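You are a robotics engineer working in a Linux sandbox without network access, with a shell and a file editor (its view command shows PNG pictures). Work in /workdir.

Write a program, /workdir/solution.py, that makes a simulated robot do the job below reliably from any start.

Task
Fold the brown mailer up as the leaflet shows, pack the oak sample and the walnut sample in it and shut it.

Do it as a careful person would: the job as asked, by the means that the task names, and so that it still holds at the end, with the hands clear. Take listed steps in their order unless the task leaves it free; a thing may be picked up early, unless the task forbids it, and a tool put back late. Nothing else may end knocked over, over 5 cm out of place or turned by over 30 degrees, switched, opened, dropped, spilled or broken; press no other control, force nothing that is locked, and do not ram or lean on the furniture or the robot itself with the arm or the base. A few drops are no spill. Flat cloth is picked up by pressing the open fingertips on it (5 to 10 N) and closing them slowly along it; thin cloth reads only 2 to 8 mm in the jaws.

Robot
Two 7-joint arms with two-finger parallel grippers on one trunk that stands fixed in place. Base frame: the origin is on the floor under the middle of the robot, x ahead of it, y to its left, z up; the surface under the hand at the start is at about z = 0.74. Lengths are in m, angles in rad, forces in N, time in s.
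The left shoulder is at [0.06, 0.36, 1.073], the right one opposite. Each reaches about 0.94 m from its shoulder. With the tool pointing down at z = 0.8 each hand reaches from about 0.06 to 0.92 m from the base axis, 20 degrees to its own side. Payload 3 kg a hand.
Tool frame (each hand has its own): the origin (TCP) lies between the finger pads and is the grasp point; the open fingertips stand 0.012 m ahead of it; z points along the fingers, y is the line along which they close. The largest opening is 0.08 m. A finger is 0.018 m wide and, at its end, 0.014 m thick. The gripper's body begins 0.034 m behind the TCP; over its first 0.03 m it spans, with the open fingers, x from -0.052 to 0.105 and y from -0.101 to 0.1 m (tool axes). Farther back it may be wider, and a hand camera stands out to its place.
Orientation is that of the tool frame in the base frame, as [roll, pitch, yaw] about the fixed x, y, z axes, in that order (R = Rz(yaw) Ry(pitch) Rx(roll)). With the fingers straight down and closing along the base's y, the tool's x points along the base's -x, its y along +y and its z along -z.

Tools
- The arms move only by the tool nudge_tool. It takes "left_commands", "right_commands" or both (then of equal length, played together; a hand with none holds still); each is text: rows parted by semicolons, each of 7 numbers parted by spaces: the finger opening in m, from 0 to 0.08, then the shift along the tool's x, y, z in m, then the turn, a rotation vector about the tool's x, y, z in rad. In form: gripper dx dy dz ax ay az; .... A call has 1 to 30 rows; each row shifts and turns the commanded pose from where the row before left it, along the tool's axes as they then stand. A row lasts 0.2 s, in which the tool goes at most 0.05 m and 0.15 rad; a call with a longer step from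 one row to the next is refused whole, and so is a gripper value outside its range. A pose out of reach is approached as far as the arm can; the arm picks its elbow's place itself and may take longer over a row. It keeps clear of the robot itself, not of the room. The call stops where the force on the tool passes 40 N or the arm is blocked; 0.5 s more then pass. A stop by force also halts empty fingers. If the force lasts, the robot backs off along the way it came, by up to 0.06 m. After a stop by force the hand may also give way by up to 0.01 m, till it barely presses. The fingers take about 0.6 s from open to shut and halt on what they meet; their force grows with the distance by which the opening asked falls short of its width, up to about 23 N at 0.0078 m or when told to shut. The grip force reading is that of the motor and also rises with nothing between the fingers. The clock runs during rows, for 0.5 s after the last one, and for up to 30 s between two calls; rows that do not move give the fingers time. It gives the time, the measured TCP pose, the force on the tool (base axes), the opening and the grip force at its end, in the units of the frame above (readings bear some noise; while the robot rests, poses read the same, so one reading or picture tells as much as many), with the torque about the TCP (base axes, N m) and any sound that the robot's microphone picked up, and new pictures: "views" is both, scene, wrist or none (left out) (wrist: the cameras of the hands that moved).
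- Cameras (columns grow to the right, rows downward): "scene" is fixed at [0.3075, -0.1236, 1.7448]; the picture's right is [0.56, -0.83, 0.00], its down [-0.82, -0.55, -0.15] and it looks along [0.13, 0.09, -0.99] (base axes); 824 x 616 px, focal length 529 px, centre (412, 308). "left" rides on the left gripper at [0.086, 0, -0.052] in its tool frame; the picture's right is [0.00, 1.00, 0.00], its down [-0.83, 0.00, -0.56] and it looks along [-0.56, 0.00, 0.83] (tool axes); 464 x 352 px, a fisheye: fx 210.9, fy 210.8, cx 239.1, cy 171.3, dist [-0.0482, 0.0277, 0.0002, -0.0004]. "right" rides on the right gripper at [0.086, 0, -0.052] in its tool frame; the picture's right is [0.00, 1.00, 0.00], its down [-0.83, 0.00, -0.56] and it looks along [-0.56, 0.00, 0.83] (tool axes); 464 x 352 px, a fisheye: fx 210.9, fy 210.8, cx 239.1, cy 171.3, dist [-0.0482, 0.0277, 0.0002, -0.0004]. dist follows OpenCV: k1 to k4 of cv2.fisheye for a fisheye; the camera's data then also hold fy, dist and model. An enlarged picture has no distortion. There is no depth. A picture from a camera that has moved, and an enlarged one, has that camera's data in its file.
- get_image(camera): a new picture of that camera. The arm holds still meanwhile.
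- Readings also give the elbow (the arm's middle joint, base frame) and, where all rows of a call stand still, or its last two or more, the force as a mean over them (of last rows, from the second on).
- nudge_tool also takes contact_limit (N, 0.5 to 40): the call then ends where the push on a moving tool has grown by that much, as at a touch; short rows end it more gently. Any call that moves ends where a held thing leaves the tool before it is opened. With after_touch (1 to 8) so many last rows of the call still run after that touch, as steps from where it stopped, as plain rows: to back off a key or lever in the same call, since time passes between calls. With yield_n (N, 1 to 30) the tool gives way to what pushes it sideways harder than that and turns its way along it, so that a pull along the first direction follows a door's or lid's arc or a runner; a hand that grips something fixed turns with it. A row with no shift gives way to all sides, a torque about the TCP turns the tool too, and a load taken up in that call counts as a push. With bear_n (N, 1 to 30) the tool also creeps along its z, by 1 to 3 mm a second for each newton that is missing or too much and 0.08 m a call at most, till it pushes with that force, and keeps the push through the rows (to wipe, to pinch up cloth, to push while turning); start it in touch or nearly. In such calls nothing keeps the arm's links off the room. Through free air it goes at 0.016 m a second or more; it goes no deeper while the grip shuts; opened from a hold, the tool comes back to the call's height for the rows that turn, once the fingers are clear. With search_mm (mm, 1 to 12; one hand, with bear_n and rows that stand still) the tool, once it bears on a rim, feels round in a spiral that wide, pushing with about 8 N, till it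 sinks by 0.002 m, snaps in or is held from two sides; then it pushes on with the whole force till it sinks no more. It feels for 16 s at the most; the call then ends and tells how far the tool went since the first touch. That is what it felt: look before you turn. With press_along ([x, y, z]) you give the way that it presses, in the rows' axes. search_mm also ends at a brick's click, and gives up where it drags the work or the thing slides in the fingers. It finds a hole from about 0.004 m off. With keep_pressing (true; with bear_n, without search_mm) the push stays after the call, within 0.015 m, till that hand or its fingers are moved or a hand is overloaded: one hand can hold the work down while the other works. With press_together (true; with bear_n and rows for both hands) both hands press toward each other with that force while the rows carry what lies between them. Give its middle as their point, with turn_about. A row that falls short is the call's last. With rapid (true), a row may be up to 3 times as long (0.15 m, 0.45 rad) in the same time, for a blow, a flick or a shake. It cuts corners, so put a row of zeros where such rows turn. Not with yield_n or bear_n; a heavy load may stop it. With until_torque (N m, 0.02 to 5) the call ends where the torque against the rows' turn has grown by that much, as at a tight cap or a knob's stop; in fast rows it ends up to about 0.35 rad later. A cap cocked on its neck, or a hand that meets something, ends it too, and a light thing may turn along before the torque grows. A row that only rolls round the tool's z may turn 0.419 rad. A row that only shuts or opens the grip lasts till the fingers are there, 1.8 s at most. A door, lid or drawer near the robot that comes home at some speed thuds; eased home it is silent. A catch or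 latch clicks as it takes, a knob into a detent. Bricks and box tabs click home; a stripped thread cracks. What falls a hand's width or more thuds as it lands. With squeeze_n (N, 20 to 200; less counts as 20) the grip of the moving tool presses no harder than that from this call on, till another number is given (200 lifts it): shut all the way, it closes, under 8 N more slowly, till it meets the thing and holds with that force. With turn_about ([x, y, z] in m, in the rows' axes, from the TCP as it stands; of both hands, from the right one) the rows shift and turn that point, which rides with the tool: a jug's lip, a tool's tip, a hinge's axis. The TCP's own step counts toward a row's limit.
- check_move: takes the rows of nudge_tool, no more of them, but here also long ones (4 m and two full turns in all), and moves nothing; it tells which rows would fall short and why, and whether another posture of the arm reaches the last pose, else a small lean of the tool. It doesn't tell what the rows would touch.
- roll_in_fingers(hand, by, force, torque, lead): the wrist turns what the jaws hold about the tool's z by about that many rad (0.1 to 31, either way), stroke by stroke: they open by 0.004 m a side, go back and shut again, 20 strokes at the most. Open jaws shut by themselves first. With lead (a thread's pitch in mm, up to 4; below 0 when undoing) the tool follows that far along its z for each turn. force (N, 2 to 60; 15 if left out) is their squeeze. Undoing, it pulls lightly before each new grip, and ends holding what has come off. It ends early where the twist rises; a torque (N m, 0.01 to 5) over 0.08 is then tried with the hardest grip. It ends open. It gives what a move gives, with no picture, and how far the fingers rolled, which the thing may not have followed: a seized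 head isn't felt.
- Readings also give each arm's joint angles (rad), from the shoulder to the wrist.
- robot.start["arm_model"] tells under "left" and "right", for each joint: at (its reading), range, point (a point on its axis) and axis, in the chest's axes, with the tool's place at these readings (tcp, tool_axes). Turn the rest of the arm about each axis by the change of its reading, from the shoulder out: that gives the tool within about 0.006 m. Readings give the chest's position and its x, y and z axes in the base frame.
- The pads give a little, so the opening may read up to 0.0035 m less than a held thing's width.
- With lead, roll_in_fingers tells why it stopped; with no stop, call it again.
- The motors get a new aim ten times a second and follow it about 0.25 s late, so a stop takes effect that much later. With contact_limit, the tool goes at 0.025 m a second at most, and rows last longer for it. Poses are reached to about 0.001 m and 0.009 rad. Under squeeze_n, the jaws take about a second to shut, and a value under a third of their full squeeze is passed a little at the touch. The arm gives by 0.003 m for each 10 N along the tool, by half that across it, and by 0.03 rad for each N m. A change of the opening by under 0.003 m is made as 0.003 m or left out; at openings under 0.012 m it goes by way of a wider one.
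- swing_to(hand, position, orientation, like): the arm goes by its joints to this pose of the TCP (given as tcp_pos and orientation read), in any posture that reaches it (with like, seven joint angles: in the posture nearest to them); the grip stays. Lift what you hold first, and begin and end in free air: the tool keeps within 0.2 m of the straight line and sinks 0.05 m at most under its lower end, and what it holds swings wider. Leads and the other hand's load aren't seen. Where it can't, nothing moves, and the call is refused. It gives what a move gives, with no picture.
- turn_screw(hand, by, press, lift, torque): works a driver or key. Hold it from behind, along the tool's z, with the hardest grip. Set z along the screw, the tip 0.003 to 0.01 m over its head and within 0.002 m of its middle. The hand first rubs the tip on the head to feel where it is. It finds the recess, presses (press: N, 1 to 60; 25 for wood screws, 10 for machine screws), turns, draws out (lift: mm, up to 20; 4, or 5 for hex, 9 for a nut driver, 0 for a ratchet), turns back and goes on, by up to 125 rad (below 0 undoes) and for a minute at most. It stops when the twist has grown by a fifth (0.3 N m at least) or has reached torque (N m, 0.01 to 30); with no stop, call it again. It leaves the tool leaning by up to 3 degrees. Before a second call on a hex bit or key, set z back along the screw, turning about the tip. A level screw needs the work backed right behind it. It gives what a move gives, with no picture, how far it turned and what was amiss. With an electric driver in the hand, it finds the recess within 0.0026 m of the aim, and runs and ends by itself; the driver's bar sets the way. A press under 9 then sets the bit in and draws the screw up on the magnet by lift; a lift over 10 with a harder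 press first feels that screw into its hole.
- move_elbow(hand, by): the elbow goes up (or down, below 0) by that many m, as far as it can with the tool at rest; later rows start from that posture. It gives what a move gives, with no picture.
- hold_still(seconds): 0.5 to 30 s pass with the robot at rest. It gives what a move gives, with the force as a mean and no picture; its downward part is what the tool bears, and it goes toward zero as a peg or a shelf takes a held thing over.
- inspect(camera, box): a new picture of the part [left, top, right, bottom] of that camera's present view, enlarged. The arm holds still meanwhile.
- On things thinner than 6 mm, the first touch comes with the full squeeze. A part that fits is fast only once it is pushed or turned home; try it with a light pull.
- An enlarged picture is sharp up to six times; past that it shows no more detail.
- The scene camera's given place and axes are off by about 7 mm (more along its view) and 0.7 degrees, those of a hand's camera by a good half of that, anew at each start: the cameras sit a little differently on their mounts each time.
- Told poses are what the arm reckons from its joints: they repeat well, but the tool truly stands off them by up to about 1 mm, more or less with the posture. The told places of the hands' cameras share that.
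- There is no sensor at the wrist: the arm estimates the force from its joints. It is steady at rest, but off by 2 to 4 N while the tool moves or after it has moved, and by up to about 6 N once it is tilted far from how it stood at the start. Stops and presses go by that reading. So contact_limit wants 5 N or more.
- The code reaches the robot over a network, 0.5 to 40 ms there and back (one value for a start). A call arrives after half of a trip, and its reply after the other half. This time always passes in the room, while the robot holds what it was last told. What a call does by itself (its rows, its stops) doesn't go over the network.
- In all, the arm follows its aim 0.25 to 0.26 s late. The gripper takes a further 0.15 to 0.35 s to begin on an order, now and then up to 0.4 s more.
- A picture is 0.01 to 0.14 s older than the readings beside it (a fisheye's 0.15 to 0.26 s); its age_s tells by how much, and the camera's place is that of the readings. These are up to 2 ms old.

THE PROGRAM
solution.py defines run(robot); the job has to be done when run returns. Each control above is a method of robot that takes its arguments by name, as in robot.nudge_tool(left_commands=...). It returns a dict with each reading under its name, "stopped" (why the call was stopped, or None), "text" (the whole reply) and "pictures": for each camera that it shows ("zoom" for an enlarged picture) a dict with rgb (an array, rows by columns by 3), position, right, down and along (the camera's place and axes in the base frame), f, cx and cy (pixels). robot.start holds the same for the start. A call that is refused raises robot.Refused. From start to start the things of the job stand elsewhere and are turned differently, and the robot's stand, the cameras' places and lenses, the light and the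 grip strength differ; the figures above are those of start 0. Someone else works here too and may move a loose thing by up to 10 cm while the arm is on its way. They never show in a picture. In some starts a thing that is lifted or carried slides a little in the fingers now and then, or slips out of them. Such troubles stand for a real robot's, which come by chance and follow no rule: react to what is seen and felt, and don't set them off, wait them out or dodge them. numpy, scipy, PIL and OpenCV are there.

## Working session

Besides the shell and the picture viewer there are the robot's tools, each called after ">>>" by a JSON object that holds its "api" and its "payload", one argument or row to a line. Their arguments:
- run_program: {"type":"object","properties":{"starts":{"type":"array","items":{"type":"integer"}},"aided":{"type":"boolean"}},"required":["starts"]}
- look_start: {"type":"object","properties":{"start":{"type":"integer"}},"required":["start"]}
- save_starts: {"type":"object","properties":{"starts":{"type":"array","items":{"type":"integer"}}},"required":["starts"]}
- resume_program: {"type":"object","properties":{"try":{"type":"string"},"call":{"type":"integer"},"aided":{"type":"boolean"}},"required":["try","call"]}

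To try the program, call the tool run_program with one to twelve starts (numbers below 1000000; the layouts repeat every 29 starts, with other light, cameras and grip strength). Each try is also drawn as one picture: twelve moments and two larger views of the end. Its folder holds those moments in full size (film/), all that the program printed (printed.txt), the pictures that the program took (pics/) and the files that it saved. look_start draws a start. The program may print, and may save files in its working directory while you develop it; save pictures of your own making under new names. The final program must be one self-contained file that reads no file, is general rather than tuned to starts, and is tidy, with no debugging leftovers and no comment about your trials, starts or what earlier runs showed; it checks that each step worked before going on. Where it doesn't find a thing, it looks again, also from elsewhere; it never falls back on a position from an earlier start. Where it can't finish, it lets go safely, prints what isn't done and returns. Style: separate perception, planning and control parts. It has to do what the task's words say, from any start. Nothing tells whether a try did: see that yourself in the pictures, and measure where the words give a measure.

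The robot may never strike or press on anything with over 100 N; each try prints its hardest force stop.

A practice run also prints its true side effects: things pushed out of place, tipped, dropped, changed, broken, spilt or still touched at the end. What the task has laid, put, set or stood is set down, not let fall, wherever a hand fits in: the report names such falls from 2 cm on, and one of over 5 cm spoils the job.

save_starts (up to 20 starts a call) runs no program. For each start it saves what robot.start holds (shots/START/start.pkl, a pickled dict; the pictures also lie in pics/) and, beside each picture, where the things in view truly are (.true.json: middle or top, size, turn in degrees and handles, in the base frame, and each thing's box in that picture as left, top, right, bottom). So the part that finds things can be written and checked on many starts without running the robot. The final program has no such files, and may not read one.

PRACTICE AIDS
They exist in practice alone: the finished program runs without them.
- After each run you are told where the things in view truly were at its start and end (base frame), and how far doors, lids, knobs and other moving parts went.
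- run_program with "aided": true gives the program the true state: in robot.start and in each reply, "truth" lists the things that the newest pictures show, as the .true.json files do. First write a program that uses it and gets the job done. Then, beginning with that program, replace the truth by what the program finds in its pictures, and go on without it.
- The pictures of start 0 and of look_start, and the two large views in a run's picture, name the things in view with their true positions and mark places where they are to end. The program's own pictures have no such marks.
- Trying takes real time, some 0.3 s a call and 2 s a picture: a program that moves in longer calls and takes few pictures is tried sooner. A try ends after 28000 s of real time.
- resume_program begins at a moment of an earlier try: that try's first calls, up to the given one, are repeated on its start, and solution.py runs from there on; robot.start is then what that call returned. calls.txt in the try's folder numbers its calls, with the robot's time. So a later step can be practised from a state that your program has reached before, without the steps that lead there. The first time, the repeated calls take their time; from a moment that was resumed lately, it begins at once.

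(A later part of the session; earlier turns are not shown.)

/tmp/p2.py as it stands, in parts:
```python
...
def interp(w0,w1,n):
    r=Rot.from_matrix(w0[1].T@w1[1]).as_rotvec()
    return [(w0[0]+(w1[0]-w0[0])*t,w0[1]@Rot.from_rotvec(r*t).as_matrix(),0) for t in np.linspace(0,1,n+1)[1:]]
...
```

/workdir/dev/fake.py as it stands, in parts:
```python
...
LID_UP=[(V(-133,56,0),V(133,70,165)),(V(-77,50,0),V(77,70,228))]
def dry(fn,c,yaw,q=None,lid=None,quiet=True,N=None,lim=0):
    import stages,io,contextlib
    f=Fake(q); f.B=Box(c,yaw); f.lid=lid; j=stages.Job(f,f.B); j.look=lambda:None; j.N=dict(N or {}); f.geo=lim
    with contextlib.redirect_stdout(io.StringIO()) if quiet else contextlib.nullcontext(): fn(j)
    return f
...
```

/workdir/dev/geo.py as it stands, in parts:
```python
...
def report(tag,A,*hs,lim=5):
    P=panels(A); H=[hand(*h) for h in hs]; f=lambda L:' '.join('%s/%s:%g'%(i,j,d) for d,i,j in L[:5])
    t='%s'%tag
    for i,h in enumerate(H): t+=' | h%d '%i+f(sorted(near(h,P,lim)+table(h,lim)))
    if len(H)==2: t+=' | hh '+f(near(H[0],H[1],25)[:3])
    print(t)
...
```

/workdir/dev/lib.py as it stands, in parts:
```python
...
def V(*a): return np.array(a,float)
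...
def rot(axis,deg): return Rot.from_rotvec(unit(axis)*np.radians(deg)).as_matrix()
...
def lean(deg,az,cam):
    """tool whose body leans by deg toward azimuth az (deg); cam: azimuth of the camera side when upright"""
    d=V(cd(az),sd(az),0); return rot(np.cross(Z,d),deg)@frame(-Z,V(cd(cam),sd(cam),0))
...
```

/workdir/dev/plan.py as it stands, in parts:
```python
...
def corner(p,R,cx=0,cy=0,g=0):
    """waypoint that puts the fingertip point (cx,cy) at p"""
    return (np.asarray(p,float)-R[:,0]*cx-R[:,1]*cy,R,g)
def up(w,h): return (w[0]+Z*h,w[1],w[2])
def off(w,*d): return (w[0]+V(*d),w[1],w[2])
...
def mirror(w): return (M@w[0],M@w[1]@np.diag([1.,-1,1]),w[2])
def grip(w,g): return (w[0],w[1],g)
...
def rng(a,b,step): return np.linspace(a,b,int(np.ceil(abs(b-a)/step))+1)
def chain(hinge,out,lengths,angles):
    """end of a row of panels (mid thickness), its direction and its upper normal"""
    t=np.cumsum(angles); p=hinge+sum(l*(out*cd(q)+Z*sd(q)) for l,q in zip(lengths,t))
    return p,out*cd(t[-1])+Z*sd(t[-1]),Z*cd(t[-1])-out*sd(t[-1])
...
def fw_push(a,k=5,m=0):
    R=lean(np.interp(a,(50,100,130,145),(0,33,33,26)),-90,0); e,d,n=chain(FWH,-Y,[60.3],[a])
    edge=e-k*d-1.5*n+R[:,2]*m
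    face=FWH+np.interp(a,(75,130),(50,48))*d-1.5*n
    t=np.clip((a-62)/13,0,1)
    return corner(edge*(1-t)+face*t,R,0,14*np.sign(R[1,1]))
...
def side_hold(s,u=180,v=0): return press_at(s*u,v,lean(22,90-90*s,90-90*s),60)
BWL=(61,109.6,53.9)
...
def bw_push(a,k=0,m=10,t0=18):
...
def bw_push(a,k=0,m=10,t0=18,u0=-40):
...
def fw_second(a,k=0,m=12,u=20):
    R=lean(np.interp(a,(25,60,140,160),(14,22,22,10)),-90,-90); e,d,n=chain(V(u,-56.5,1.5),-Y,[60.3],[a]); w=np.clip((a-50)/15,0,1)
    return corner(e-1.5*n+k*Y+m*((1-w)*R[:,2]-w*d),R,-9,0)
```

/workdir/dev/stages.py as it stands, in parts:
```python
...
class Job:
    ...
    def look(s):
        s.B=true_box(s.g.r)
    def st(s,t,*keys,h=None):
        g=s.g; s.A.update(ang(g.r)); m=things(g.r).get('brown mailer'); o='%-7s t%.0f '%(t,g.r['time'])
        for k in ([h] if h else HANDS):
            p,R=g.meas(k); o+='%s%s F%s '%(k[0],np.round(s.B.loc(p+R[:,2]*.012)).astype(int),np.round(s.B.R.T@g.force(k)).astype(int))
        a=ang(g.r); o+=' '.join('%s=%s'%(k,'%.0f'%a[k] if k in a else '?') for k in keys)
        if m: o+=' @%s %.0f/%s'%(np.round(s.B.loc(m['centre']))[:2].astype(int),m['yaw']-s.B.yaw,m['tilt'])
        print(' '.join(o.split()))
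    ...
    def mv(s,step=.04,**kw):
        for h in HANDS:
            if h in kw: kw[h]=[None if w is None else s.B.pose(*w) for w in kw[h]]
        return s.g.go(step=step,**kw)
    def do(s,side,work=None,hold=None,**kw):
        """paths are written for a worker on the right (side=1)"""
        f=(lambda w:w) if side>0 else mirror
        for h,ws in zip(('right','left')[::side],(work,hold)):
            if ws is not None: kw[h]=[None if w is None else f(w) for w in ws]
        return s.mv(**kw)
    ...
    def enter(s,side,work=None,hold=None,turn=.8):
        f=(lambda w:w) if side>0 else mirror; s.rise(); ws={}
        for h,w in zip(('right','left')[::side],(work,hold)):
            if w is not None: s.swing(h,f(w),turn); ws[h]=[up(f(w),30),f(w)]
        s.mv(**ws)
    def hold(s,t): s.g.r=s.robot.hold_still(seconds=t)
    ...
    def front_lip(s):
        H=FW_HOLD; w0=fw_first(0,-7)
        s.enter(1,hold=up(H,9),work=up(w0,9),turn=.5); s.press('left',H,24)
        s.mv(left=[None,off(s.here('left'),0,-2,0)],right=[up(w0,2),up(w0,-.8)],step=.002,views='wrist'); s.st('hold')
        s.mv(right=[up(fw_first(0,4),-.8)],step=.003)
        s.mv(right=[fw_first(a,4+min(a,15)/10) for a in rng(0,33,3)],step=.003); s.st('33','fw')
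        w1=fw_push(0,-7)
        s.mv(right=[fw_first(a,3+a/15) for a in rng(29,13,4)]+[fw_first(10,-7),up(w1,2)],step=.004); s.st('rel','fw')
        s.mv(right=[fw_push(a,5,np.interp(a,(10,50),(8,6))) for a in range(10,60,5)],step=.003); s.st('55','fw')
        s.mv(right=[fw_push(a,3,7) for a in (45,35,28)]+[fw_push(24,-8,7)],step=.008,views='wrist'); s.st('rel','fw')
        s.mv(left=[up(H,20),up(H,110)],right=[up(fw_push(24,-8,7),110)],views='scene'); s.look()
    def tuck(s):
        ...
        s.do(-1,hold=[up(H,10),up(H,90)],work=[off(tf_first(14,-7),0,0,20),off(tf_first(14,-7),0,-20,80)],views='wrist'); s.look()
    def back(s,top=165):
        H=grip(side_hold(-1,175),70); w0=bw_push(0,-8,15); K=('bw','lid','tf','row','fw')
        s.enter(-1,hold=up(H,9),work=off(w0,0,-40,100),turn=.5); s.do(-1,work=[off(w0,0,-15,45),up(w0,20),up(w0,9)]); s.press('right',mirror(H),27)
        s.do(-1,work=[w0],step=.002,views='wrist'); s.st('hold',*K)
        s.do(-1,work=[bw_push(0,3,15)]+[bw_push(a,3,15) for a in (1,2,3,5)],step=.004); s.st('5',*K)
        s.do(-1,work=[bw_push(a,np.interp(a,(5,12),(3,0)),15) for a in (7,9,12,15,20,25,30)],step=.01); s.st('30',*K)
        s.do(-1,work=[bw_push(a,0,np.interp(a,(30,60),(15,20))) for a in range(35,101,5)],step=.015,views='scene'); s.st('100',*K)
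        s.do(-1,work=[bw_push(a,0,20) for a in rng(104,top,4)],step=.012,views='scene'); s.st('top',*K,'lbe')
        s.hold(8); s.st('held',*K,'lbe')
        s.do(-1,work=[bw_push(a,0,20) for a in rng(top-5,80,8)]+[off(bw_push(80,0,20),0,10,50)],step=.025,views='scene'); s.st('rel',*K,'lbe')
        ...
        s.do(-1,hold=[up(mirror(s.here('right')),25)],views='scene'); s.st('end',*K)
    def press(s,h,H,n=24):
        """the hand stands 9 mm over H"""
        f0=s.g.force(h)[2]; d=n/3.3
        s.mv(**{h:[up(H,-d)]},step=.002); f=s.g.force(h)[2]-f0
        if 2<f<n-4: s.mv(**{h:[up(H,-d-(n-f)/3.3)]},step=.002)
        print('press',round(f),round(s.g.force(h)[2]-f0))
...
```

View /workdir/start0/pics/000_scene.png

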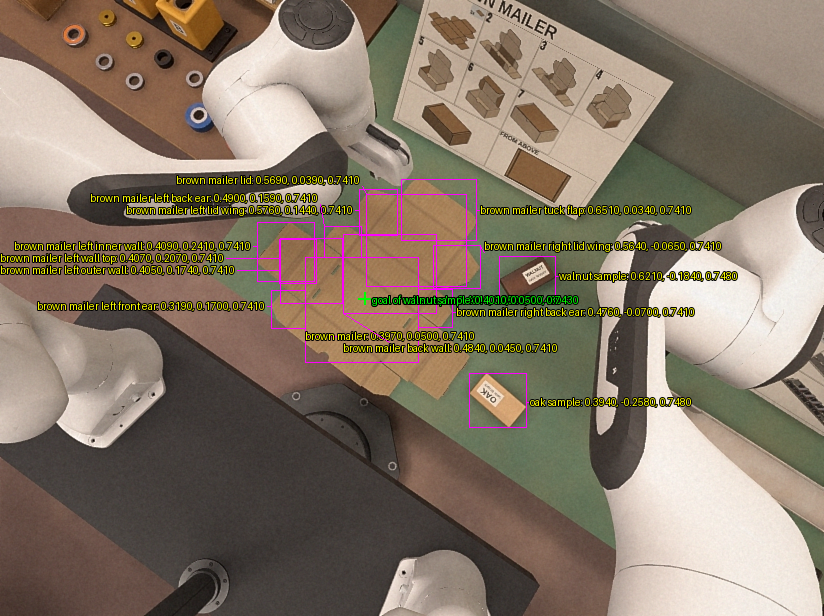

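```bash
cd /workdir; python3 - <<'E'
import re
s=open('dev/stages.py').read()
a=s.index("    def back(s,top=165):"); b=s.index("    def press(s,h,H,n=24):")
new='''    def back(s,side=-1,top=165):
        H=grip(side_hold(-1,175),70); w0=bw_push(0,-8,15); K=('bw','lid','tf','row','fw'); hh=('left','right')[side<0]
        s.enter(side,hold=up(H,9),work=off(w0,0,-40,100),turn=.5); s.do(side,work=[off(w0,0,-15,45),up(w0,20),up(w0,9)]); s.press(hh,H if side>0 else mirror(H),27)
        s.do(side,work=[w0],step=.002); s.st('hold',*K)
        s.do(side,work=[bw_push(0,3,15)]+[bw_push(a,3,15) for a in (1,2,3,5)],step=.004,views='wrist'); s.st('5',*K)
        s.do(side,work=[bw_push(a,np.interp(a,(5,12),(3,0)),15) for a in (7,9,12,15,20,25,30)],step=.01); s.st('30',*K)
        s.do(side,work=[bw_push(a,0,np.interp(a,(30,60),(15,20))) for a in range(35,101,5)],step=.015,views='scene'); s.st('100',*K)
        s.do(side,work=[bw_push(a,0,20) for a in rng(104,top,4)],step=.012,views='scene'); s.st('top',*K,'lbe')
        s.hold(8); s.st('held',*K,'lbe')
        s.do(side,work=[bw_push(a,0,20) for a in rng(top-5,84,8)]+[off(bw_push(84,0,20),0,10,50)],step=.025,views='scene'); s.st('rel',*K,'lbe')
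        s.do(side,hold=[up(H,25)],views='scene'); s.st('end',*K); s.look()
    def front(s,side=1,top=160):
        H=grip(side_hold(-1,175),70); K=('fw','bw','lfe'); w0=fw_second(26,-10); hh=('left','right')[side<0]
        s.enter(side,hold=up(H,9),work=off(w0,0,-20,60),turn=.8); s.press(hh,H if side>0 else mirror(H),27)
        s.do(side,work=[up(w0,15),w0],step=.02,views='wrist'); s.st('at',*K)
        s.do(side,work=[fw_second(a,np.interp(a,(26,55),(3,0))) for a in rng(26,70,4)],step=.006,views='wrist'); s.st('70',*K)
        s.do(side,work=[fw_second(a) for a in rng(76,top,6)],step=.008,views='wrist'); s.st('top',*K)
        s.hold(8); s.st('held',*K)
        s.do(side,work=[fw_second(a) for a in rng(top-10,75,10)]+[off(fw_second(75),0,-10,40)],step=.015,views='wrist'); s.st('rel',*K)
        s.do(side,hold=[up(H,25)],views='scene'); s.st('end',*K); s.look()
'''
open('dev/stages.py','w').write(s[:a]+new+s[b:])
E
cat > /tmp/p3.py <<'E'
import sys; sys.path.insert(0,'/workdir/dev')
from fake import *
import geo
from plan import *
for c in ((.37,.05),(.40,.05),(.40,.10),(.45,.05),(.45,.15),(.40,.2)):
    print(c)
    for side in (1,-1):
        f=dry(lambda j:j.back(side),c,-90); print(' back',side,f.worst)
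    f=dry(lambda j:j.front(1),c,-90,lid=LID_UP); print(' front',f.worst)
E
python3 /tmp/p3.py
```

```text
(0.37, 0.05)
 back 1 {'lim': (0.05, 'l4', 4), 'gap': (158, 'l7', 'plate', 4), 'lid': (999,), 'err': (0, 'r', 13), 'trunk': (999,)}
 back -1 {'lim': (0.15, 'r4', 4), 'gap': (170, 'l7', 'l7', 11), 'lid': (999,), 'err': (0, 'r', 14), 'trunk': (999,)}
 front {'lim': (0.0, 'r7', 6), 'gap': (162, 'l7', 'l7', 8), 'lid': (59, 'rl6', 8), 'err': (46, 'r', 6), 'trunk': (999,)}
(0.4, 0.05)
 back 1 {'lim': (0.13, 'l4', 4), 'gap': (155, 'l7', 'plate', 4), 'lid': (999,), 'err': (0, 'r', 13), 'trunk': (999,)}
 back -1 {'lim': (0.23, 'r4', 4), 'gap': (170, 'l7', 'l7', 11), 'lid': (999,), 'err': (0, 'r', 14), 'trunk': (999,)}
 front {'lim': (0.0, 'r7', 6), 'gap': (162, 'l7', 'l7', 8), 'lid': (59, 'rl6', 8), 'err': (31, 'r', 6), 'trunk': (999,)}
(0.4, 0.1)
 back 1 {'lim': (0.12, 'l4', 4), 'gap': (158, 'l7', 'plate', 4), 'lid': (999,), 'err': (15, 'r', 7), 'trunk': (999,)}
 back -1 {'lim': (0.3, 'r4', 4), 'gap': (170, 'l7', 'l7', 11), 'lid': (999,), 'err': (0, 'r', 14), 'trunk': (999,)}
 front {'lim': (0.0, 'r7', 6), 'gap': (159, 'hub', 'l6', 10), 'lid': (58, 'rl6', 8), 'err': (14, 'r', 7), 'trunk': (999,)}
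(0.45, 0.05)
 back 1 {'lim': (0.0, 'r2', 9), 'gap': (53, 'l7', 'l6', 10), 'lid': (999,), 'err': (422, 'r', 10), 'trunk': (999,)}
 back -1 {'lim': (0.38, 'r4', 4), 'gap': (170, 'l7', 'l7', 11), 'lid': (999,), 'err': (0, 'r', 14), 'trunk': (999,)}
 front {'lim': (0.0, 'r7', 7), 'gap': (162, 'l7', 'l7', 8), 'lid': (59, 'rl6', 8), 'err': (15, 'r', 7), 'trunk': (999,)}
(0.45, 0.15)
 back 1 {'lim': (0.25, 'r2', 8), 'gap': (149, 'hub', 'hub', 11), 'lid': (999,), 'err': (132, 'r', 5), 'trunk': (999,)}
 back -1 {'lim': (0.53, 'r4', 4), 'gap': (170, 'l7', 'l7', 11), 'lid': (999,), 'err': (1, 'r', 4), 'trunk': (999,)}
 front {'lim': (0.12, 'r7', 7), 'gap': (150, 'hub', 'l6', 8), 'lid': (59, 'rl6', 8), 'err': (0, 'r', 10), 'trunk': (999,)}
(0.4, 0.2)
 back 1 {'lim': (0.0, 'r2', 10), 'gap': (23, 'l7', 'l7', 11), 'lid': (999,), 'err': (421, 'r', 10), 'trunk': (999,)}
 back -1 {'lim': (0.4, 'l4', 11), 'gap': (170, 'l7', 'l7', 11), 'lid': (999,), 'err': (0, 'r', 14), 'trunk': (999,)}
 front {'lim': (0.09, 'r7', 7), 'gap': (136, 'hub', 'l6', 10), 'lid': (58, 'rl6', 8), 'err': (0, 'r', 10), 'trunk': (999,)}
```

```bash
cd /workdir; cat >> dev/plan.py <<'E'
def lowest(p,R,way,g=0):
    """waypoint that puts the fingertip corner that stands out farthest along way level with p"""
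    c=max(((a,b) for a in (-9,9) for b in (-14-g/2,14+g/2)),key=lambda c:(R[:,0]*c[0]+R[:,1]*c[1])@way)
    return corner(p,R,*c,g)
CAM=[-60]
def fw_second(a,k=0,m=12,u=10):
    R=lean(np.interp(a,(25,60,140,160),(14,22,22,20)),-90,CAM[0]); e,d,n=chain(V(u,-56.5,1.5),-Y,[60.3],[a]); w=np.clip((a-50)/15,0,1)
    return lowest(e-1.5*n+k*Y+m*((1-w)*R[:,2]-w*d),R,Y)
E
cat > /tmp/p3.py <<'E'
import sys; sys.path.insert(0,'/workdir/dev')
from fake import *
import geo,plan
from plan import *
for cam in (-70,-55):
  plan.CAM[0]=cam
  for c in ((.36,.10),(.37,.05),(.40,.10),(.45,.05),(.45,.15)):
    f=dry(lambda j:j.front(1),c,-90,lid=LID_UP); print(cam,c,f.worst)
  H=grip(side_hold(-1,175),70)
  for a in (26,40,60,90,120,140,160): geo.report('fw%d'%a,dict(bw=96,lid=3,tf=16,fw=a),fw_second(a))
E
python3 /tmp/p3.py
```

```text
-70 (0.36, 0.1) {'lim': (0.0, 'l4', 4), 'gap': (140, 'hub', 'l6', 8), 'lid': (57, 'rhub', 8), 'err': (0, 'r', 10), 'trunk': (999,)}
-70 (0.37, 0.05) {'lim': (0.05, 'l4', 4), 'gap': (148, 'l7', 'l7', 8), 'lid': (52, 'rhub', 8), 'err': (0, 'r', 10), 'trunk': (999,)}
-70 (0.4, 0.1) {'lim': (0.12, 'l4', 4), 'gap': (139, 'hub', 'l6', 8), 'lid': (64, 'rhub', 8), 'err': (0, 'r', 10), 'trunk': (999,)}
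-70 (0.45, 0.05) {'lim': (0.29, 'l4', 4), 'gap': (148, 'l7', 'l7', 8), 'lid': (67, 'rhub', 8), 'err': (0, 'r', 10), 'trunk': (999,)}
-70 (0.45, 0.15) {'lim': (0.29, 'l4', 4), 'gap': (129, 'hub', 'l6', 8), 'lid': (81, 'rhub', 8), 'err': (0, 'r', 10), 'trunk': (999,)}
fw26 | h0 tip-/fw:-0 dia-/fw:2.6 tip+/fw:4.8
fw40 | h0 tip-/fw:-0 dia-/fw:3.4 tip+/fw:4.8
fw60 | h0 tip-/fw:-1.1 tip+/fw:3.7 dia-/fw:3.9 dia+/fw:4.5
fw90 | h0 tip-/fw:-0 tip+/fw:4.4
fw120 | h0 tip-/fw:0 tip+/fw:2.9
fw140 | h0 tip-/fw:-0 tip+/fw:1.5
fw160 | h0 tip+/fw:0 tip-/fw:0
-55 (0.36, 0.1) {'lim': (0.0, 'l4', 4), 'gap': (144, 'hub', 'l6', 8), 'lid': (58, 'rhub', 8), 'err': (0, 'r', 10), 'trunk': (999,)}
-55 (0.37, 0.05) {'lim': (0.05, 'l4', 4), 'gap': (152, 'l7', 'l7', 8), 'lid': (53, 'rhub', 8), 'err': (0, 'r', 10), 'trunk': (999,)}
-55 (0.4, 0.1) {'lim': (0.12, 'l4', 4), 'gap': (143, 'hub', 'l6', 8), 'lid': (65, 'rhub', 8), 'err': (0, 'r', 10), 'trunk': (999,)}
-55 (0.45, 0.05) {'lim': (0.29, 'l4', 4), 'gap': (152, 'l7', 'l7', 8), 'lid': (68, 'rhub', 8), 'err': (0, 'r', 10), 'trunk': (999,)}
-55 (0.45, 0.15) {'lim': (0.29, 'l4', 4), 'gap': (133, 'hub', 'l6', 8), 'lid': (82, 'rhub', 8), 'err': (0, 'r', 10), 'trunk': (999,)}
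fw26 | h0 tip-/fw:-0 dia-/fw:2.6
fw40 | h0 tip-/fw:-0 dia-/fw:3.4
fw60 | h0 tip-/fw:-1.1 dia-/fw:3.9
fw90 | h0 tip-/fw:0
fw120 | h0 tip-/fw:0 tip+/fw:4.9
fw140 | h0 tip-/fw:-0 tip+/fw:2.5
fw160 | h0 tip+/fw:0 tip-/fw:0
```

```bash
cd /workdir; sed -i 's/^CAM=\[-60\]/CAM=[-65]/' dev/plan.py; cat > solution.py <<'E'
import sys; sys.path.insert(0,'/workdir/dev')
from stages import *
def run(robot):
    s=Job(robot)
    s.front_lip(); s.tuck(); s.back(-1); s.front(1)
E
```

```text
(no output)
```

>>> {"api": "run_program", "payload": {
  "starts": [0],
  "aided": true
}}

```text
start 0: the program ran to its end; ended at 133 s after 50 calls; force stops 0; side effects: none; picture: runs/056_start0/film.png
truly, at the start (base frame, m): brown mailer middle [0.397, 0.05, 0.741], turned -93.0 degrees; oak sample middle [0.394, -0.258, 0.748], turned 83.0 degrees; brown mailer inside top [0.401, 0.05, 0.743], turned -93.0 degrees; walnut sample middle [0.621, -0.184, 0.748], turned -27.0 degrees; brown mailer left lid wing middle [0.576, 0.144, 0.741], turned to 0.0 degrees (shut 90.0, open 0.0); brown mailer left back ear middle [0.49, 0.159, 0.741], turned to 0.0 degrees (shut 90.0, open 0.0); brown mailer lid middle [0.569, 0.039, 0.741], turned to -0.0 degrees (shut 90.0, open 0.0); brown mailer back wall middle [0.484, 0.045, 0.741], turned to -0.0 degrees (shut 90.0, open 0.0); brown mailer tuck flap middle [0.651, 0.034, 0.741], turned to -0.0 degrees (shut 90.0, open 0.0); brown mailer left outer wall middle [0.405, 0.174, 0.741], turned to -0.0 degrees (shut 90.0, open 0.0); brown mailer left wall top middle [0.407, 0.207, 0.741], turned to 0.0 degrees (shut 90.0, open 0.0); brown mailer left inner wall middle [0.409, 0.241, 0.741], turned to 0.0 degrees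 (shut 90.0, open 0.0); end bracket middle [0.525, -0.438, 0.757], turned 5.0 degrees; brown mailer right lid wing middle [0.564, -0.065, 0.741], turned to 0.0 degrees (shut 90.0, open 0.0); brown mailer right back ear middle [0.476, -0.07, 0.741], turned to 0.0 degrees (shut 90.0, open 0.0); brown mailer left front ear middle [0.319, 0.17, 0.741], turned to -0.0 degrees (shut 90.0, open 0.0)
truly, at the end (base frame, m): brown mailer middle [0.439, 0.042, 0.741], turned -97.0 degrees; oak sample middle [0.394, -0.258, 0.748], turned 83.0 degrees; brown mailer inside top [0.443, 0.041, 0.743], turned -97.0 degrees; walnut sample middle [0.621, -0.184, 0.748], turned -27.0 degrees; brown mailer left inner wall middle [0.462, 0.232, 0.742], turned to 0.2 degrees (shut 90.0, open 0.0); brown mailer left wall top middle [0.458, 0.199, 0.742], turned to -0.3 degrees (shut 90.0, open 0.0); brown mailer left outer wall middle [0.454, 0.165, 0.742], turned to 0.0 degrees (shut 90.0, open 0.0); brown mailer front wall middle [0.38, 0.049, 0.772], turned to 84.4 degrees (shut 90.0, open 0.0); brown mailer left front ear middle [0.393, 0.163, 0.77], turned to -0.7 degrees (shut 90.0, open 0.0); brown mailer left back ear middle [0.534, 0.146, 0.756], turned to 0.0 degrees (shut 90.0, open 0.0); brown mailer left lid wing middle [0.536, 0.135, 0.823], turned to -1.4 degrees (shut 90.0, open 0.0); brown mailer right front ear middle [0.366, -0.065, 0.77], turned to -0.7 degrees (shut 90.0, open 0.0); brown mailer tuck flap middle [0.489, 0.036, 0.895], turned to -0.6 degrees (shut 90.0, open 0.0); brown mailer right outer wall middle [0.424, -0.081, 0.742], turned to 0.0 degrees (shut 90.0, open 0.0); brown mailer lid middle [0.524, 0.032, 0.822], turned to 85.5 degrees (shut 90.0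, open 0.0); brown mailer back wall middle [0.522, 0.032, 0.757], turned to 30.3 degrees (shut 90.0, open 0.0)
truly, parts that move: brown mailer left lid wing turns from 90 (shut) to 0 (open) degrees: 0 at the start, -10.1 to 0 on the way, -1.4 at the end; brown mailer left back ear turns from 90 (shut) to 0 (open) degrees: 0 at the start, 0 to 0 on the way, 0 at the end; brown mailer lid turns from 90 (shut) to 0 (open) degrees: -0 at the start, -0 to 139.7 on the way, 85.5 at the end; brown mailer back wall turns from 90 (shut) to 0 (open) degrees: -0 at the start, -0 to 60.8 on the way, 30.3 at the end; brown mailer tuck flap turns from 90 (shut) to 0 (open) degrees: -0 at the start, -11.5 to 42.4 on the way, -0.6 at the end; brown mailer left outer wall turns from 90 (shut) to 0 (open) degrees: -0 at the start, -1.6 to 0.9 on the way, 0 at the end; brown mailer left wall top turns from 90 (shut) to 0 (open) degrees: 0 at the start, -0.3 to 0.4 on the way, -0.3 at the end; brown mailer left inner wall turns from 90 (shut) to 0 (open) degrees: 0 at the start, 0 to 0.9 on the way, 0.2 at the end
press 20 23
hold t12 l[-25 15 8] F[-2 0 25] r[ 42 -138 2] F[ 0 -3 2] @[0 0] 1/0
33 t16 l[-25 17 8] F[-1 4 22] r[ 44 -119 31] F[ 3 -11 -1] fw=27 @[1 3] 2/0
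rel t19 l[-25 17 8] F[-1 3 23] r[ 42 -138 3] F[2 0 2] fw=10 @[1 3] 2/0
55 t24 l[-24 17 8] F[-2 3 23] r[ 42 -105 39] F[ 3 -7 0] fw=50 @[1 3] 2/0
rel t26 l[-24 17 8] F[-2 3 23] r[ 42 -134 21] F[ 1 -1 0] fw=22 @[1 3] 2/0
press 15 22
hold t43 l[-25 303 3] F[0 1 2] r[ 60 172 6] F[ 4 -11 24] @[0 1] 0/0
45 t48 l[-27 279 39] F[-4 10 1] r[ 59 172 6] F[ 4 -11 24] tf=42 lid=0 @[1 0] 1/0
rel t50 l[-25 300 18] F[-1 -3 1] r[ 59 172 6] F[ 4 -10 24] tf=16 lid=0 @[1 0] 0/0
press 26 26
hold t68 l[ 41 294 2] F[-2 0 3] r[174 0 6] F[ 2 -6 26] bw=-0 lid=0 tf=16 row=-0 fw=22 @[0 0] -0/0
5 t71 l[ 39 280 36] F[-4 6 -2] r[174 0 6] F[ 2 -6 25] bw=3 lid=5 tf=28 row=-0 fw=22 @[ 0 -1] 1/0
30 t74 l[ 26 216 142] F[ 1 6 -2] r[174 0 6] F[ 2 -5 27] bw=19 lid=25 tf=30 row=-4 fw=22 @[ 0 -2] 1/1
100 t80 l[-12 4 168] F[1 4 3] r[174 0 6] F[ 2 -5 26] bw=54 lid=68 tf=26 row=-0 fw=22 @[-1 -2] 1/0
top t85 l[ 2 8 22] F[ 2 -2 8] r[173 4 6] F[-3 4 23] bw=61 lid=140 tf=-11 row=0 fw=13 lbe=? @[ 4 31] -8/0
held t93 l[ 2 8 22] F[ 2 -2 7] r[173 4 6] F[-3 4 23] bw=61 lid=140 tf=-12 row=0 fw=13 lbe=? @[ 4 31] -8/0
rel t97 l[-13 50 247] F[1 3 0] r[173 4 6] F[-3 4 23] bw=30 lid=86 tf=-1 row=0 fw=16 lbe=0 @[ 4 29] -8/0
end t97 l[-13 50 246] F[0 3 1] r[174 -1 31] F[2 0 0] bw=30 lid=86 tf=-1 row=0 fw=16 @[ 4 28] -8/0
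press 28 28
at t114 l[-175 0 6] F[ 3 -1 29] r[ 3 -132 11] F[ 1 -2 3] fw=16 bw=30 lfe=0 @[0 0] -0/0
70 t117 l[-175 2 6] F[ 3 4 27] r[ 2 -90 41] F[ 0 -8 1] fw=51 bw=30 lfe=0 @[-1 9] 2/0
top t121 l[-175 3 6] F[ 4 5 27] r[ 2 -26 22] F[ 4 -7 16] fw=139 bw=30 lfe=-4 @[ 0 13] 3/0
held t129 l[-175 3 6] F[ 4 5 27] r[ 2 -25 20] F[ 2 -4 12] fw=143 bw=30 lfe=-14 @[ 0 13] 3/0
rel t132 l[-175 3 6] F[ 4 6 26] r[ 3 -93 83] F[3 0 1] fw=84 bw=30 lfe=-1 @[-1 12] 3/0
end t133 l[-175 1 30] F[-2 2 0] r[ 3 -93 82] F[ 0 -1 0] fw=84 bw=30 lfe=-1 @[-1 11] 3/0
```

```bash
cd /workdir; cat runs/041_start0/printed.txt | head -60; cat runs/041_start0/solution.py; grep -l "bw_push" runs/*/solution.py | tr '\n' ' '
```

```text
hold t54 l[-24 302 3] F[-3 1 4] r[ 60 172 6] F[ 4 -6 11] @[-1 2] 0/0
45 t59 l[-28 277 37] F[-5 10 1] r[ 60 171 6] F[ 5 -8 12] tf=39 lid=0 @[ 6 -3] 2/0
rel t62 l[-24 300 17] F[-2 -1 0] r[ 60 172 6] F[ 4 -6 11] tf=15 lid=0 @[ 5 -2] 2/0
hold t69 l[ 40 296 0] F[-3 0 2] r[181 1 6] F[ 3 -4 11] bw=-0 lid=0 tf=15 row=-0 @[0 0] -1/0
5 t72 l[ 38 280 34] F[-2 6 -2] r[181 0 6] F[ 3 -3 11] bw=3 lid=5 tf=23 row=-0 @[ 0 -1] 0/0
30 t76 l[ 25 218 140] F[ 0 4 -1] r[180 0 6] F[ 1 -2 10] bw=26 lid=15 tf=26 row=-3 @[-1 -9] 2/1
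60 t79 l[ -5 124 189] F[1 4 0] r[180 0 6] F[ 1 -2 10] bw=56 lid=12 tf=22 row=-2 @[ -2 -19] 5/1
100 t82 l[-15 5 167] F[1 5 3] r[180 0 6] F[ 1 -4 12] bw=98 lid=9 tf=17 row=-0 @[ -2 -19] 5/0
148 t85 l[-14 -16 49] F[0 4 8] r[180 0 6] F[ 1 -2 10] bw=139 lid=10 tf=? row=0 lbe=-3 @[ -2 -19] 5/0
held t101 l[-14 -17 48] F[1 3 6] r[180 0 6] F[ 0 -3 10] bw=141 lid=7 tf=? row=0 lbe=-10 @[ -2 -19] 5/0
rel t104 l[ -5 134 229] F[-1 1 -2] r[180 1 6] F[ 1 -3 11] bw=83 lid=1 tf=16 row=0 lbe=-1 @[ -2 -19] 5/0
end t107 l[-205 74 230] F[1 4 1] r[181 0 118] F[ 0 -2 0] bw=83 lid=1 tf=16 row=0 fw=85 @[ -2 -19] 5/0
import sys; sys.path.insert(0,'/workdir/dev')
from stages import *
def run(robot):
    j=Job(robot); j.tuck(); j.look(); j.back()
runs/031_start0/solution.py runs/032_start0/solution.py 
```

```bash
cd /workdir; for r in $(grep -l "bw_push" runs/*/solution.py); do d=$(dirname $r); echo == $d; grep -E "bw=" $d/printed.txt | grep lid= | cut -c1-220 | head -14; done | head -90
```

```text
== runs/031_start0
bw=-0 fw=6 lbe=0 lfe=0 liw=0 llw=0 low=0 lwt=-0 lid=0 rlw=0 tf=0 @[0.403, 0.05, 0.742] -91.0 tilt 0
== runs/032_start0
```

```bash
cd /workdir; for r in 053 054 055; do echo == $r; cat runs/${r}_start0/printed.txt | cut -c1-200; done; cat runs/054_start0/solution.py; tail -22 runs/053_start0/calls.txt | cut -c1-110
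```

```text
== 053
hold t230 l[-44 -57 38] F[ 0 -2 18] r[270 -1 9] F[ 2 -2 2] row=0 rwt=-0 riw=0 rfe=90 rbe=? fw=87 bw=76 @[0 1] 0/0
pre t232 l[-44 -57 38] F[-1 -1 17] r[261 -2 9] F[11 -1 2] row=0 rwt=-0 riw=0 rfe=90 rbe=? fw=87 bw=76 @[-1 2] 0/0
52 t236 l[-45 -57 37] F[-3 0 15] r[235 -1 62] F[4 0 3] row=1 rwt=38 riw=15 rfe=90 rbe=86 fw=87 bw=76 @[-2 2] 0/0
40 t238 l[-45 -57 37] F[-3 0 16] r[186 -2 91] F[ 4 -2 1] row=24 rwt=59 riw=14 rfe=90 rbe=86 fw=87 bw=76 @[-2 2] 0/0
90 t241 l[-45 -57 37] F[-2 0 15] r[110 -2 101] F[ 2 -3 2] row=68 rwt=62 riw=12 rfe=90 rbe=86 fw=87 bw=76 @[-2 2] 0/0
flat t243 l[-45 -57 37] F[-2 0 15] r[79 -2 68] F[ 3 -1 4] row=83 rwt=72 riw=24 rfe=90 rbe=92 fw=87 bw=76 @[-2 2] 0/0
z50 t244 l[-45 -57 37] F[-2 0 15] r[77 -2 52] F[ 2 -3 6] row=88 rwt=48 riw=65 rfe=90 rbe=98 fw=87 bw=76 @[-2 2] 0/0
z22 t246 l[-45 -57 37] F[-2 0 15] r[76 -2 24] F[-1 -3 5] row=88 rwt=53 riw=94 rfe=90 rbe=89 fw=87 bw=77 @[-2 2] 0/0
g30 t247 l[-44 -57 37] F[-1 0 16] r[78 -2 23] F[-3 -2 2] row=89 rwt=50 riw=102 rfe=90 rbe=89 fw=87 bw=77 @[-1 2] 0/0
g22 t248 l[-44 -57 37] F[ 1 1 14] r[81 -2 23] F[-3 -4 4] row=89 rwt=48 riw=109 rfe=90 rbe=89 fw=87 bw=77 @[0 2] 0/0
g14 t249 l[-43 -57 37] F[ 2 1 13] r[85 -2 22] F[-7 -3 2] row=90 rwt=49 riw=114 rfe=90 rbe=89 fw=87 bw=78 @[1 2] 0/0
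shut t251 l[-43 -57 37] F[ 3 2 13] r[90 -2 22] F[-3 -3 2] row=90 rwt=53 riw=123 rfe=90 rbe=90 fw=87 bw=79 @[1 2] 0/0
0.0105 18.4
open t253 l[-43 -57 37] F[ 3 2 12] r[90 -2 22] F[-2 -1 3] row=90 rwt=47 riw=118 rfe=90 rbe=90 fw=86 bw=80 @[1 2] 0/0
== 054
g20 t254 l[-43 -59 37] F[ 3 1 15] r[85 -2 23] F[-1 -3 1] row=90 rwt=48 riw=117 rfe=90 rbe=90 fw=86 bw=80 @[0 0] 0/0
z20 t255 l[-43 -59 37] F[ 2 1 14] r[85 -2 21] F[ 0 -3 5] row=90 rwt=49 riw=116 rfe=90 rbe=90 fw=86 bw=80 @[0 0] 0/0
z17 t256 l[-43 -59 37] F[ 3 1 14] r[84 -2 21] F[ 3 -6 13] row=90 rwt=51 riw=114 rfe=90 rbe=90 fw=86 bw=80 @[0 0] 0/0
z14 t257 l[-43 -59 37] F[ 2 1 14] r[84 -1 21] F[ 4 -7 17] row=90 rwt=55 riw=109 rfe=90 rbe=91 fw=86 bw=80 @[0 0] 0/0
z12 t258 l[-43 -59 37] F[ 2 1 13] r[84 -1 20] F[ 4 -9 21] row=90 rwt=61 riw=104 rfe=90 rbe=90 fw=86 bw=81 @[0 0] 0/0
STOP stopped in row 3 (right hand): the held thing left the tool; the commanded pose is now the measured one
at stop    t=259.6 | l z0.7881 err(mm)[0. 0. 0.] a0.000 F[ 2.  -2.1 -0.2] w0.0030 | r z0.7727 err(mm)[0. 0. 0.] a0.000 F[-1.1  1.5  1.4] w0.0145
bw=81 fw=86 lbe=86 lfe=94 low=0 lwt=-0 rbe=90 rfe=90 riw=110 rlw=0 row=90 rwt=64 @[0.521, 0.088, 0.742] -91.0 tilt 0
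== 055
g20 t254 l[-43 -59 37] F[ 2 0 16] r[85 -2 23] F[-1 -4 1] row=90 rwt=48 riw=117 rfe=90 rbe=90 fw=86 bw=80 @[0 0] 0/0
z12 t256 l[-43 -59 37] F[ 2 2 14] r[84 -1 21] F[ 4 -10 21] row=90 rwt=53 riw=111 rfe=90 rbe=91 fw=86 bw=80 @[0 0] 0/0
z9 t256 l[-43 -59 37] F[ 2 2 13] r[84 -1 20] F[ 5 -9 27] row=90 rwt=62 riw=102 rfe=90 rbe=91 fw=86 bw=81 @[0 0] 0/0
SHORT right [ 0.6777  1.172  12.8   ]
z7 t257 l[-43 -59 37] F[ 2 2 13] r[84 -1 20] F[ 5 -10 30] row=90 rwt=65 riw=99 rfe=90 rbe=90 fw=86 bw=81 @[0 0] 0/0
SHORT right [ 0.6777  1.272  14.6   ]
z5 t258 l[-43 -59 37] F[ 2 2 13] r[84 -1 20] F[ 6 -11 34] row=90 rwt=68 riw=96 rfe=90 rbe=90 fw=86 bw=81 @[0 0] 0/0
held t264 l[-43 -59 37] F[ 2 2 13] r[84 -1 19] F[ 6 -10 32] row=89 rwt=78 riw=87 rfe=90 rbe=89 fw=86 bw=82 @[0 0] 0/0
SHORT right [ 0.7956  4.2706 13.6   ]
g14 t265 l[-43 -59 37] F[ 2 2 13] r[86 -1 19] F[-2 -7 30] row=89 rwt=79 riw=90 rfe=89 rbe=89 fw=86 bw=82 @[0 0] 0/0
0.0185 13.6
SHORT right [ 0.7956  4.1706 13.6   ]
g0 t266 l[-43 -59 37] F[ 2 2 13] r[86 -1 19] F[-1 -7 31] row=89 rwt=79 riw=90 rfe=89 rbe=89 fw=86 bw=83 @[0 0] 0/0
0.018 23.0
open t269 l[-45 -59 37] F[-3 -1 16] r[89 -2 31] F[-1 -3 0] row=88 rwt=61 riw=97 rfe=89 rbe=89 fw=86 bw=82 @[-3 1] 0/0
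import sys; sys.path.insert(0,'/workdir/dev')
from stages import *
def run(robot):
    s=Job(robot); side=1; c='r'; K=(c+'ow',c+'wt',c+'iw',c+'fe',c+'be','fw','bw'); h='right'
    s.g.g['left']=0.
    s.do(side,work=[straddle(23,95-20,20)]*4,views='wrist'); s.st('g20',*K)
    for z in (20,17,14,12):
        s.do(side,work=[straddle(z,75,20)],step=.002,views='wrist'); s.st('z%d'%z,*K)
    for g in (14,10,0):
        s.do(side,work=[straddle(13,90-g/2,g)]*3,views='wrist'); s.st('g%d'%g,*K); print(s.g.r[h+'_gripper_width'],s.g.r[h+'_finger_force'])
    s.do(side,work=[straddle(13,70,40)]*4+[straddle(30,70,40)],views='wrist'); s.st('open',*K)
66 214.5 s nudge_tool
67 216.4 s nudge_tool
68 217.9 s nudge_tool
69 218.7 s nudge_tool
70 221.0 s swing_to
71 222.4 s swing_to
72 224.8 s nudge_tool
73 226.0 s nudge_tool
74 228.5 s nudge_tool
75 230.2 s nudge_tool
76 231.7 s nudge_tool
77 236.1 s nudge_tool
78 238.4 s nudge_tool
79 241.0 s nudge_tool
80 242.7 s nudge_tool
81 244.1 s nudge_tool
82 246.0 s nudge_tool
83 247.0 s nudge_tool
84 247.9 s nudge_tool
85 248.8 s nudge_tool
86 251.1 s nudge_tool
87 252.9 s nudge_tool
```

```bash
cd /workdir; cat >> dev/plan.py <<'E'
def bw_hook(a,k=0,m=11,g=36,u=0):
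    """the outer finger's pad lifts the tuck flap's edge"""
    b=np.interp(a,(0,12,25),(0,13,20)); c=np.interp(a,(0,5,15),(17,26,29)); R=lean(10,90,0)
    e,d,n=chain(V(u,56.5,1.5),Y,BWL,(a,b,c)); return corner(e-1.5*n-k*Y+m*R[:,2],R,0,g/2*np.sign(R[1,1]),g)
def bw_pinch(a,g=0,m=11,u=0):
    b=np.interp(a,(24,70),(20,14)); phi=np.interp(a,(24,60,110),(80,90,104)); R=lean(90-phi,90,0)
    e,d,n=chain(V(u,56.5,1.5),Y,BWL,(a,b,phi-a-b)); return (e-m*d,R,g)
def bw_push(a,k=0,m=20,u=15):
    b=np.interp(a,(50,110,140,160),(10,14,8,0)); c=np.interp(a,(50,110,140),(3,10,0))
    lam=np.interp(a,(50,70,140,165),(28,28,25,12)); R=rot(Y,12)@lean(lam,90,-90)
    r=224.5-np.interp(a,(50,90,130,160),(m,m,130,168))
    if a<=90:
        e,d,n=chain(V(u,56.5,1.5),Y,BWL,(a,b,c)); w=np.clip((a+b+c+lam-85)/15,0,1)
        p=e-1.5*n-k*Y+m*((1-w)*lean(lam,90,-90)[:,2]-w*d)
    else:
        e,d,n=chain(V(u,56.5,1.5),Y,(min(r,61),np.clip(r-61,0,109.6),max(0,r-170.6)),(a,b,c)); p=e-1.5*n
    return corner(p,R,9,np.interp(a,(100,130),(0,14*np.sign(-R[2,1]))))
E
python3 - <<'E'
s=open('/workdir/dev/stages.py').read()
a=s.index("    def back(s,side=-1,top=165):"); b=s.index("    def front(s,side=1,top=160):")
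new='''    def back(s,side=-1,top=165):
        H=grip(side_hold(-1,175),70); w0=bw_hook(0,-8); K=('bw','lid','tf','row','fw'); hh=('left','right')[side<0]
        s.enter(side,hold=up(H,9),work=off(w0,0,-30,100),turn=.5); s.do(side,work=[up(w0,45),up(w0,9)]); s.press(hh,H if side>0 else mirror(H),27)
        s.do(side,work=[w0],step=.002); s.st('hold',*K)
        s.do(side,work=[bw_hook(0,2)]+[bw_hook(a,2) for a in (1,2,3,5)],step=.004,views='wrist'); s.st('5',*K)
        s.do(side,work=[bw_hook(a,np.interp(a,(5,12),(2,0)),np.interp(a,(5,20),(11,15)),np.interp(a,(7,20),(36,14))) for a in (7,9,11,13,15,18,21,24)],step=.01,views='wrist'); s.st('24',*K)
        s.do(side,work=[bw_pinch(24,14,15)]+[bw_pinch(24,0,15)]*3,views='wrist'); s.st('pinch',*K); print(s.g.r['left_gripper_width'])
        s.do(side,work=[bw_pinch(a,0,15) for a in rng(27,60,4)],step=.015,views='scene'); s.st('60',*K)
        s.do(side,work=[bw_pinch(a,0,15) for a in rng(64,108,4)],step=.02,views='scene'); s.st('108',*K)
        s.do(side,work=[bw_pinch(a,0,15) for a in rng(100,58,7)],step=.03); w=bw_pinch(58,30,15)
        s.do(side,work=[w]*3+[up(w,45)],views='scene'); s.st('rel',*K)
        w0=bw_push(50,-22)
        s.do(side,work=[up(w0,60),w0],views='wrist'); s.st('behind',*K)
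        s.do(side,work=[bw_push(a) for a in range(50,101,5)],step=.015,views='scene'); s.st('100',*K)
        s.do(side,work=[bw_push(a) for a in rng(104,132,4)],step=.012,views='scene'); s.st('132',*K)
        s.do(side,work=[bw_push(a) for a in rng(136,top,4)],step=.01,views='scene'); s.st('top',*K,'lbe')
        s.hold(8); s.st('held',*K,'lbe')
        s.do(side,work=[bw_push(a) for a in rng(top-5,84,8)]+[off(bw_push(84),0,10,50)],step=.025,views='scene'); s.st('rel',*K,'lbe')
        s.do(side,hold=[up(H,25)],views='scene'); s.st('end',*K); s.look()
'''
s=s[:a]+new+s[b:]
s=s.replace("for a in range(10,60,5)],step=.003); s.st('55','fw')\n        s.mv(right=[fw_push(a,3,7) for a in (45,35,28)]+[fw_push(24,-8,7)]","for a in range(10,90,5)],step=.004); s.st('85','fw')\n        s.mv(right=[fw_push(a,3,7) for a in (75,65,55,45)]+[fw_push(36,-8,7)]").replace("right=[up(fw_push(24,-8,7),110)]","right=[up(fw_push(36,-8,7),110)]")
open('/workdir/dev/stages.py','w').write(s)
E
cat > /tmp/p3.py <<'E'
import sys; sys.path.insert(0,'/workdir/dev')
from fake import *
import geo,plan
from plan import *
for c in ((.36,.10),(.40,.05),(.45,.15)):
    f=dry(lambda j:j.back(-1),c,-90); print(c,f.worst)
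for a in (0,5,12): geo.report('h%d'%a,dict(bw=a,lid=np.interp(a,(0,12,25),(0,13,20)),tf=np.interp(a,(0,5,15),(17,26,29))),bw_hook(a))
for a in (50,70,90,100,110,120,130,150,165): geo.report('bw%d'%a,dict(bw=a,lid=np.interp(a,(50,110,140,160),(10,14,8,0)),tf=np.interp(a,(50,110,140),(3,10,0))),bw_push(a))
print(bw_hook(24,0,15,14),bw_pinch(24,14,15),sep='\n')
E
python3 /tmp/p3.py
```

```text
(0.36, 0.1) {'lim': (0.15, 'l4', 12), 'gap': (159, 'l7', 'plate', 12), 'lid': (999,), 'err': (0, 'r', 21), 'trunk': (999,)}
(0.4, 0.05) {'lim': (0.23, 'r4', 4), 'gap': (135, 'l7', 'plate', 12), 'lid': (999,), 'err': (0, 'r', 21), 'trunk': (999,)}
(0.45, 0.15) {'lim': (0.25, 'l4', 12), 'gap': (162, 'l7', 'hub', 12), 'lid': (999,), 'err': (1, 'r', 4), 'trunk': (999,)}
h0 | h0 tip-/tf:0 dia-/tf:2.3 tip-/table:2.6 tip+/tf:3.5
h5 | h0 tip-/tf:-0 dia-/tf:3.6
h12 | h0 tip-/tf:0 dia-/tf:4.5
bw50 | h0 tip+/tf:-1.5 dia+/tf:-1.2 tip-/tf:-0.2 dia-/tf:0.2
bw70 | h0 tip+/tf:-0.2 tip-/tf:0
bw90 | h0 tip-/tf:-1 tip+/tf:-0
bw100 | h0 tip-/tf:-1.5 tip+/tf:-0 tip-/lid:0.9 tip+/lid:3.5
bw110 | h0 tip-/lid:-1.1 tip+/lid:0.5
bw120 | h0 tip-/lid:-0.7 tip+/lid:1.3
bw130 | h0 tip-/lid:-0 tip+/lid:2.2
bw150 | h0 tip-/lid:-0 tip-/bw:1 tip+/lid:2.6 tip+/bw:3.7
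bw165 | h0 tip-/bw:-0 tip+/bw:2.8 tip+/lid:4.3 tip-/lid:4.3
(array([ -0.    , 199.9524, 139.0871]), array([[ 1.    ,  0.    , -0.    ],
       [-0.    , -0.9848, -0.1736],
       [-0.    ,  0.1736, -0.9848]]), 14)
(array([  0.    , 197.8208, 140.7545]), array([[ 1.    ,  0.    , -0.    ],
       [-0.    , -0.9848, -0.1736],
       [-0.    ,  0.1736, -0.9848]]), 14)
```

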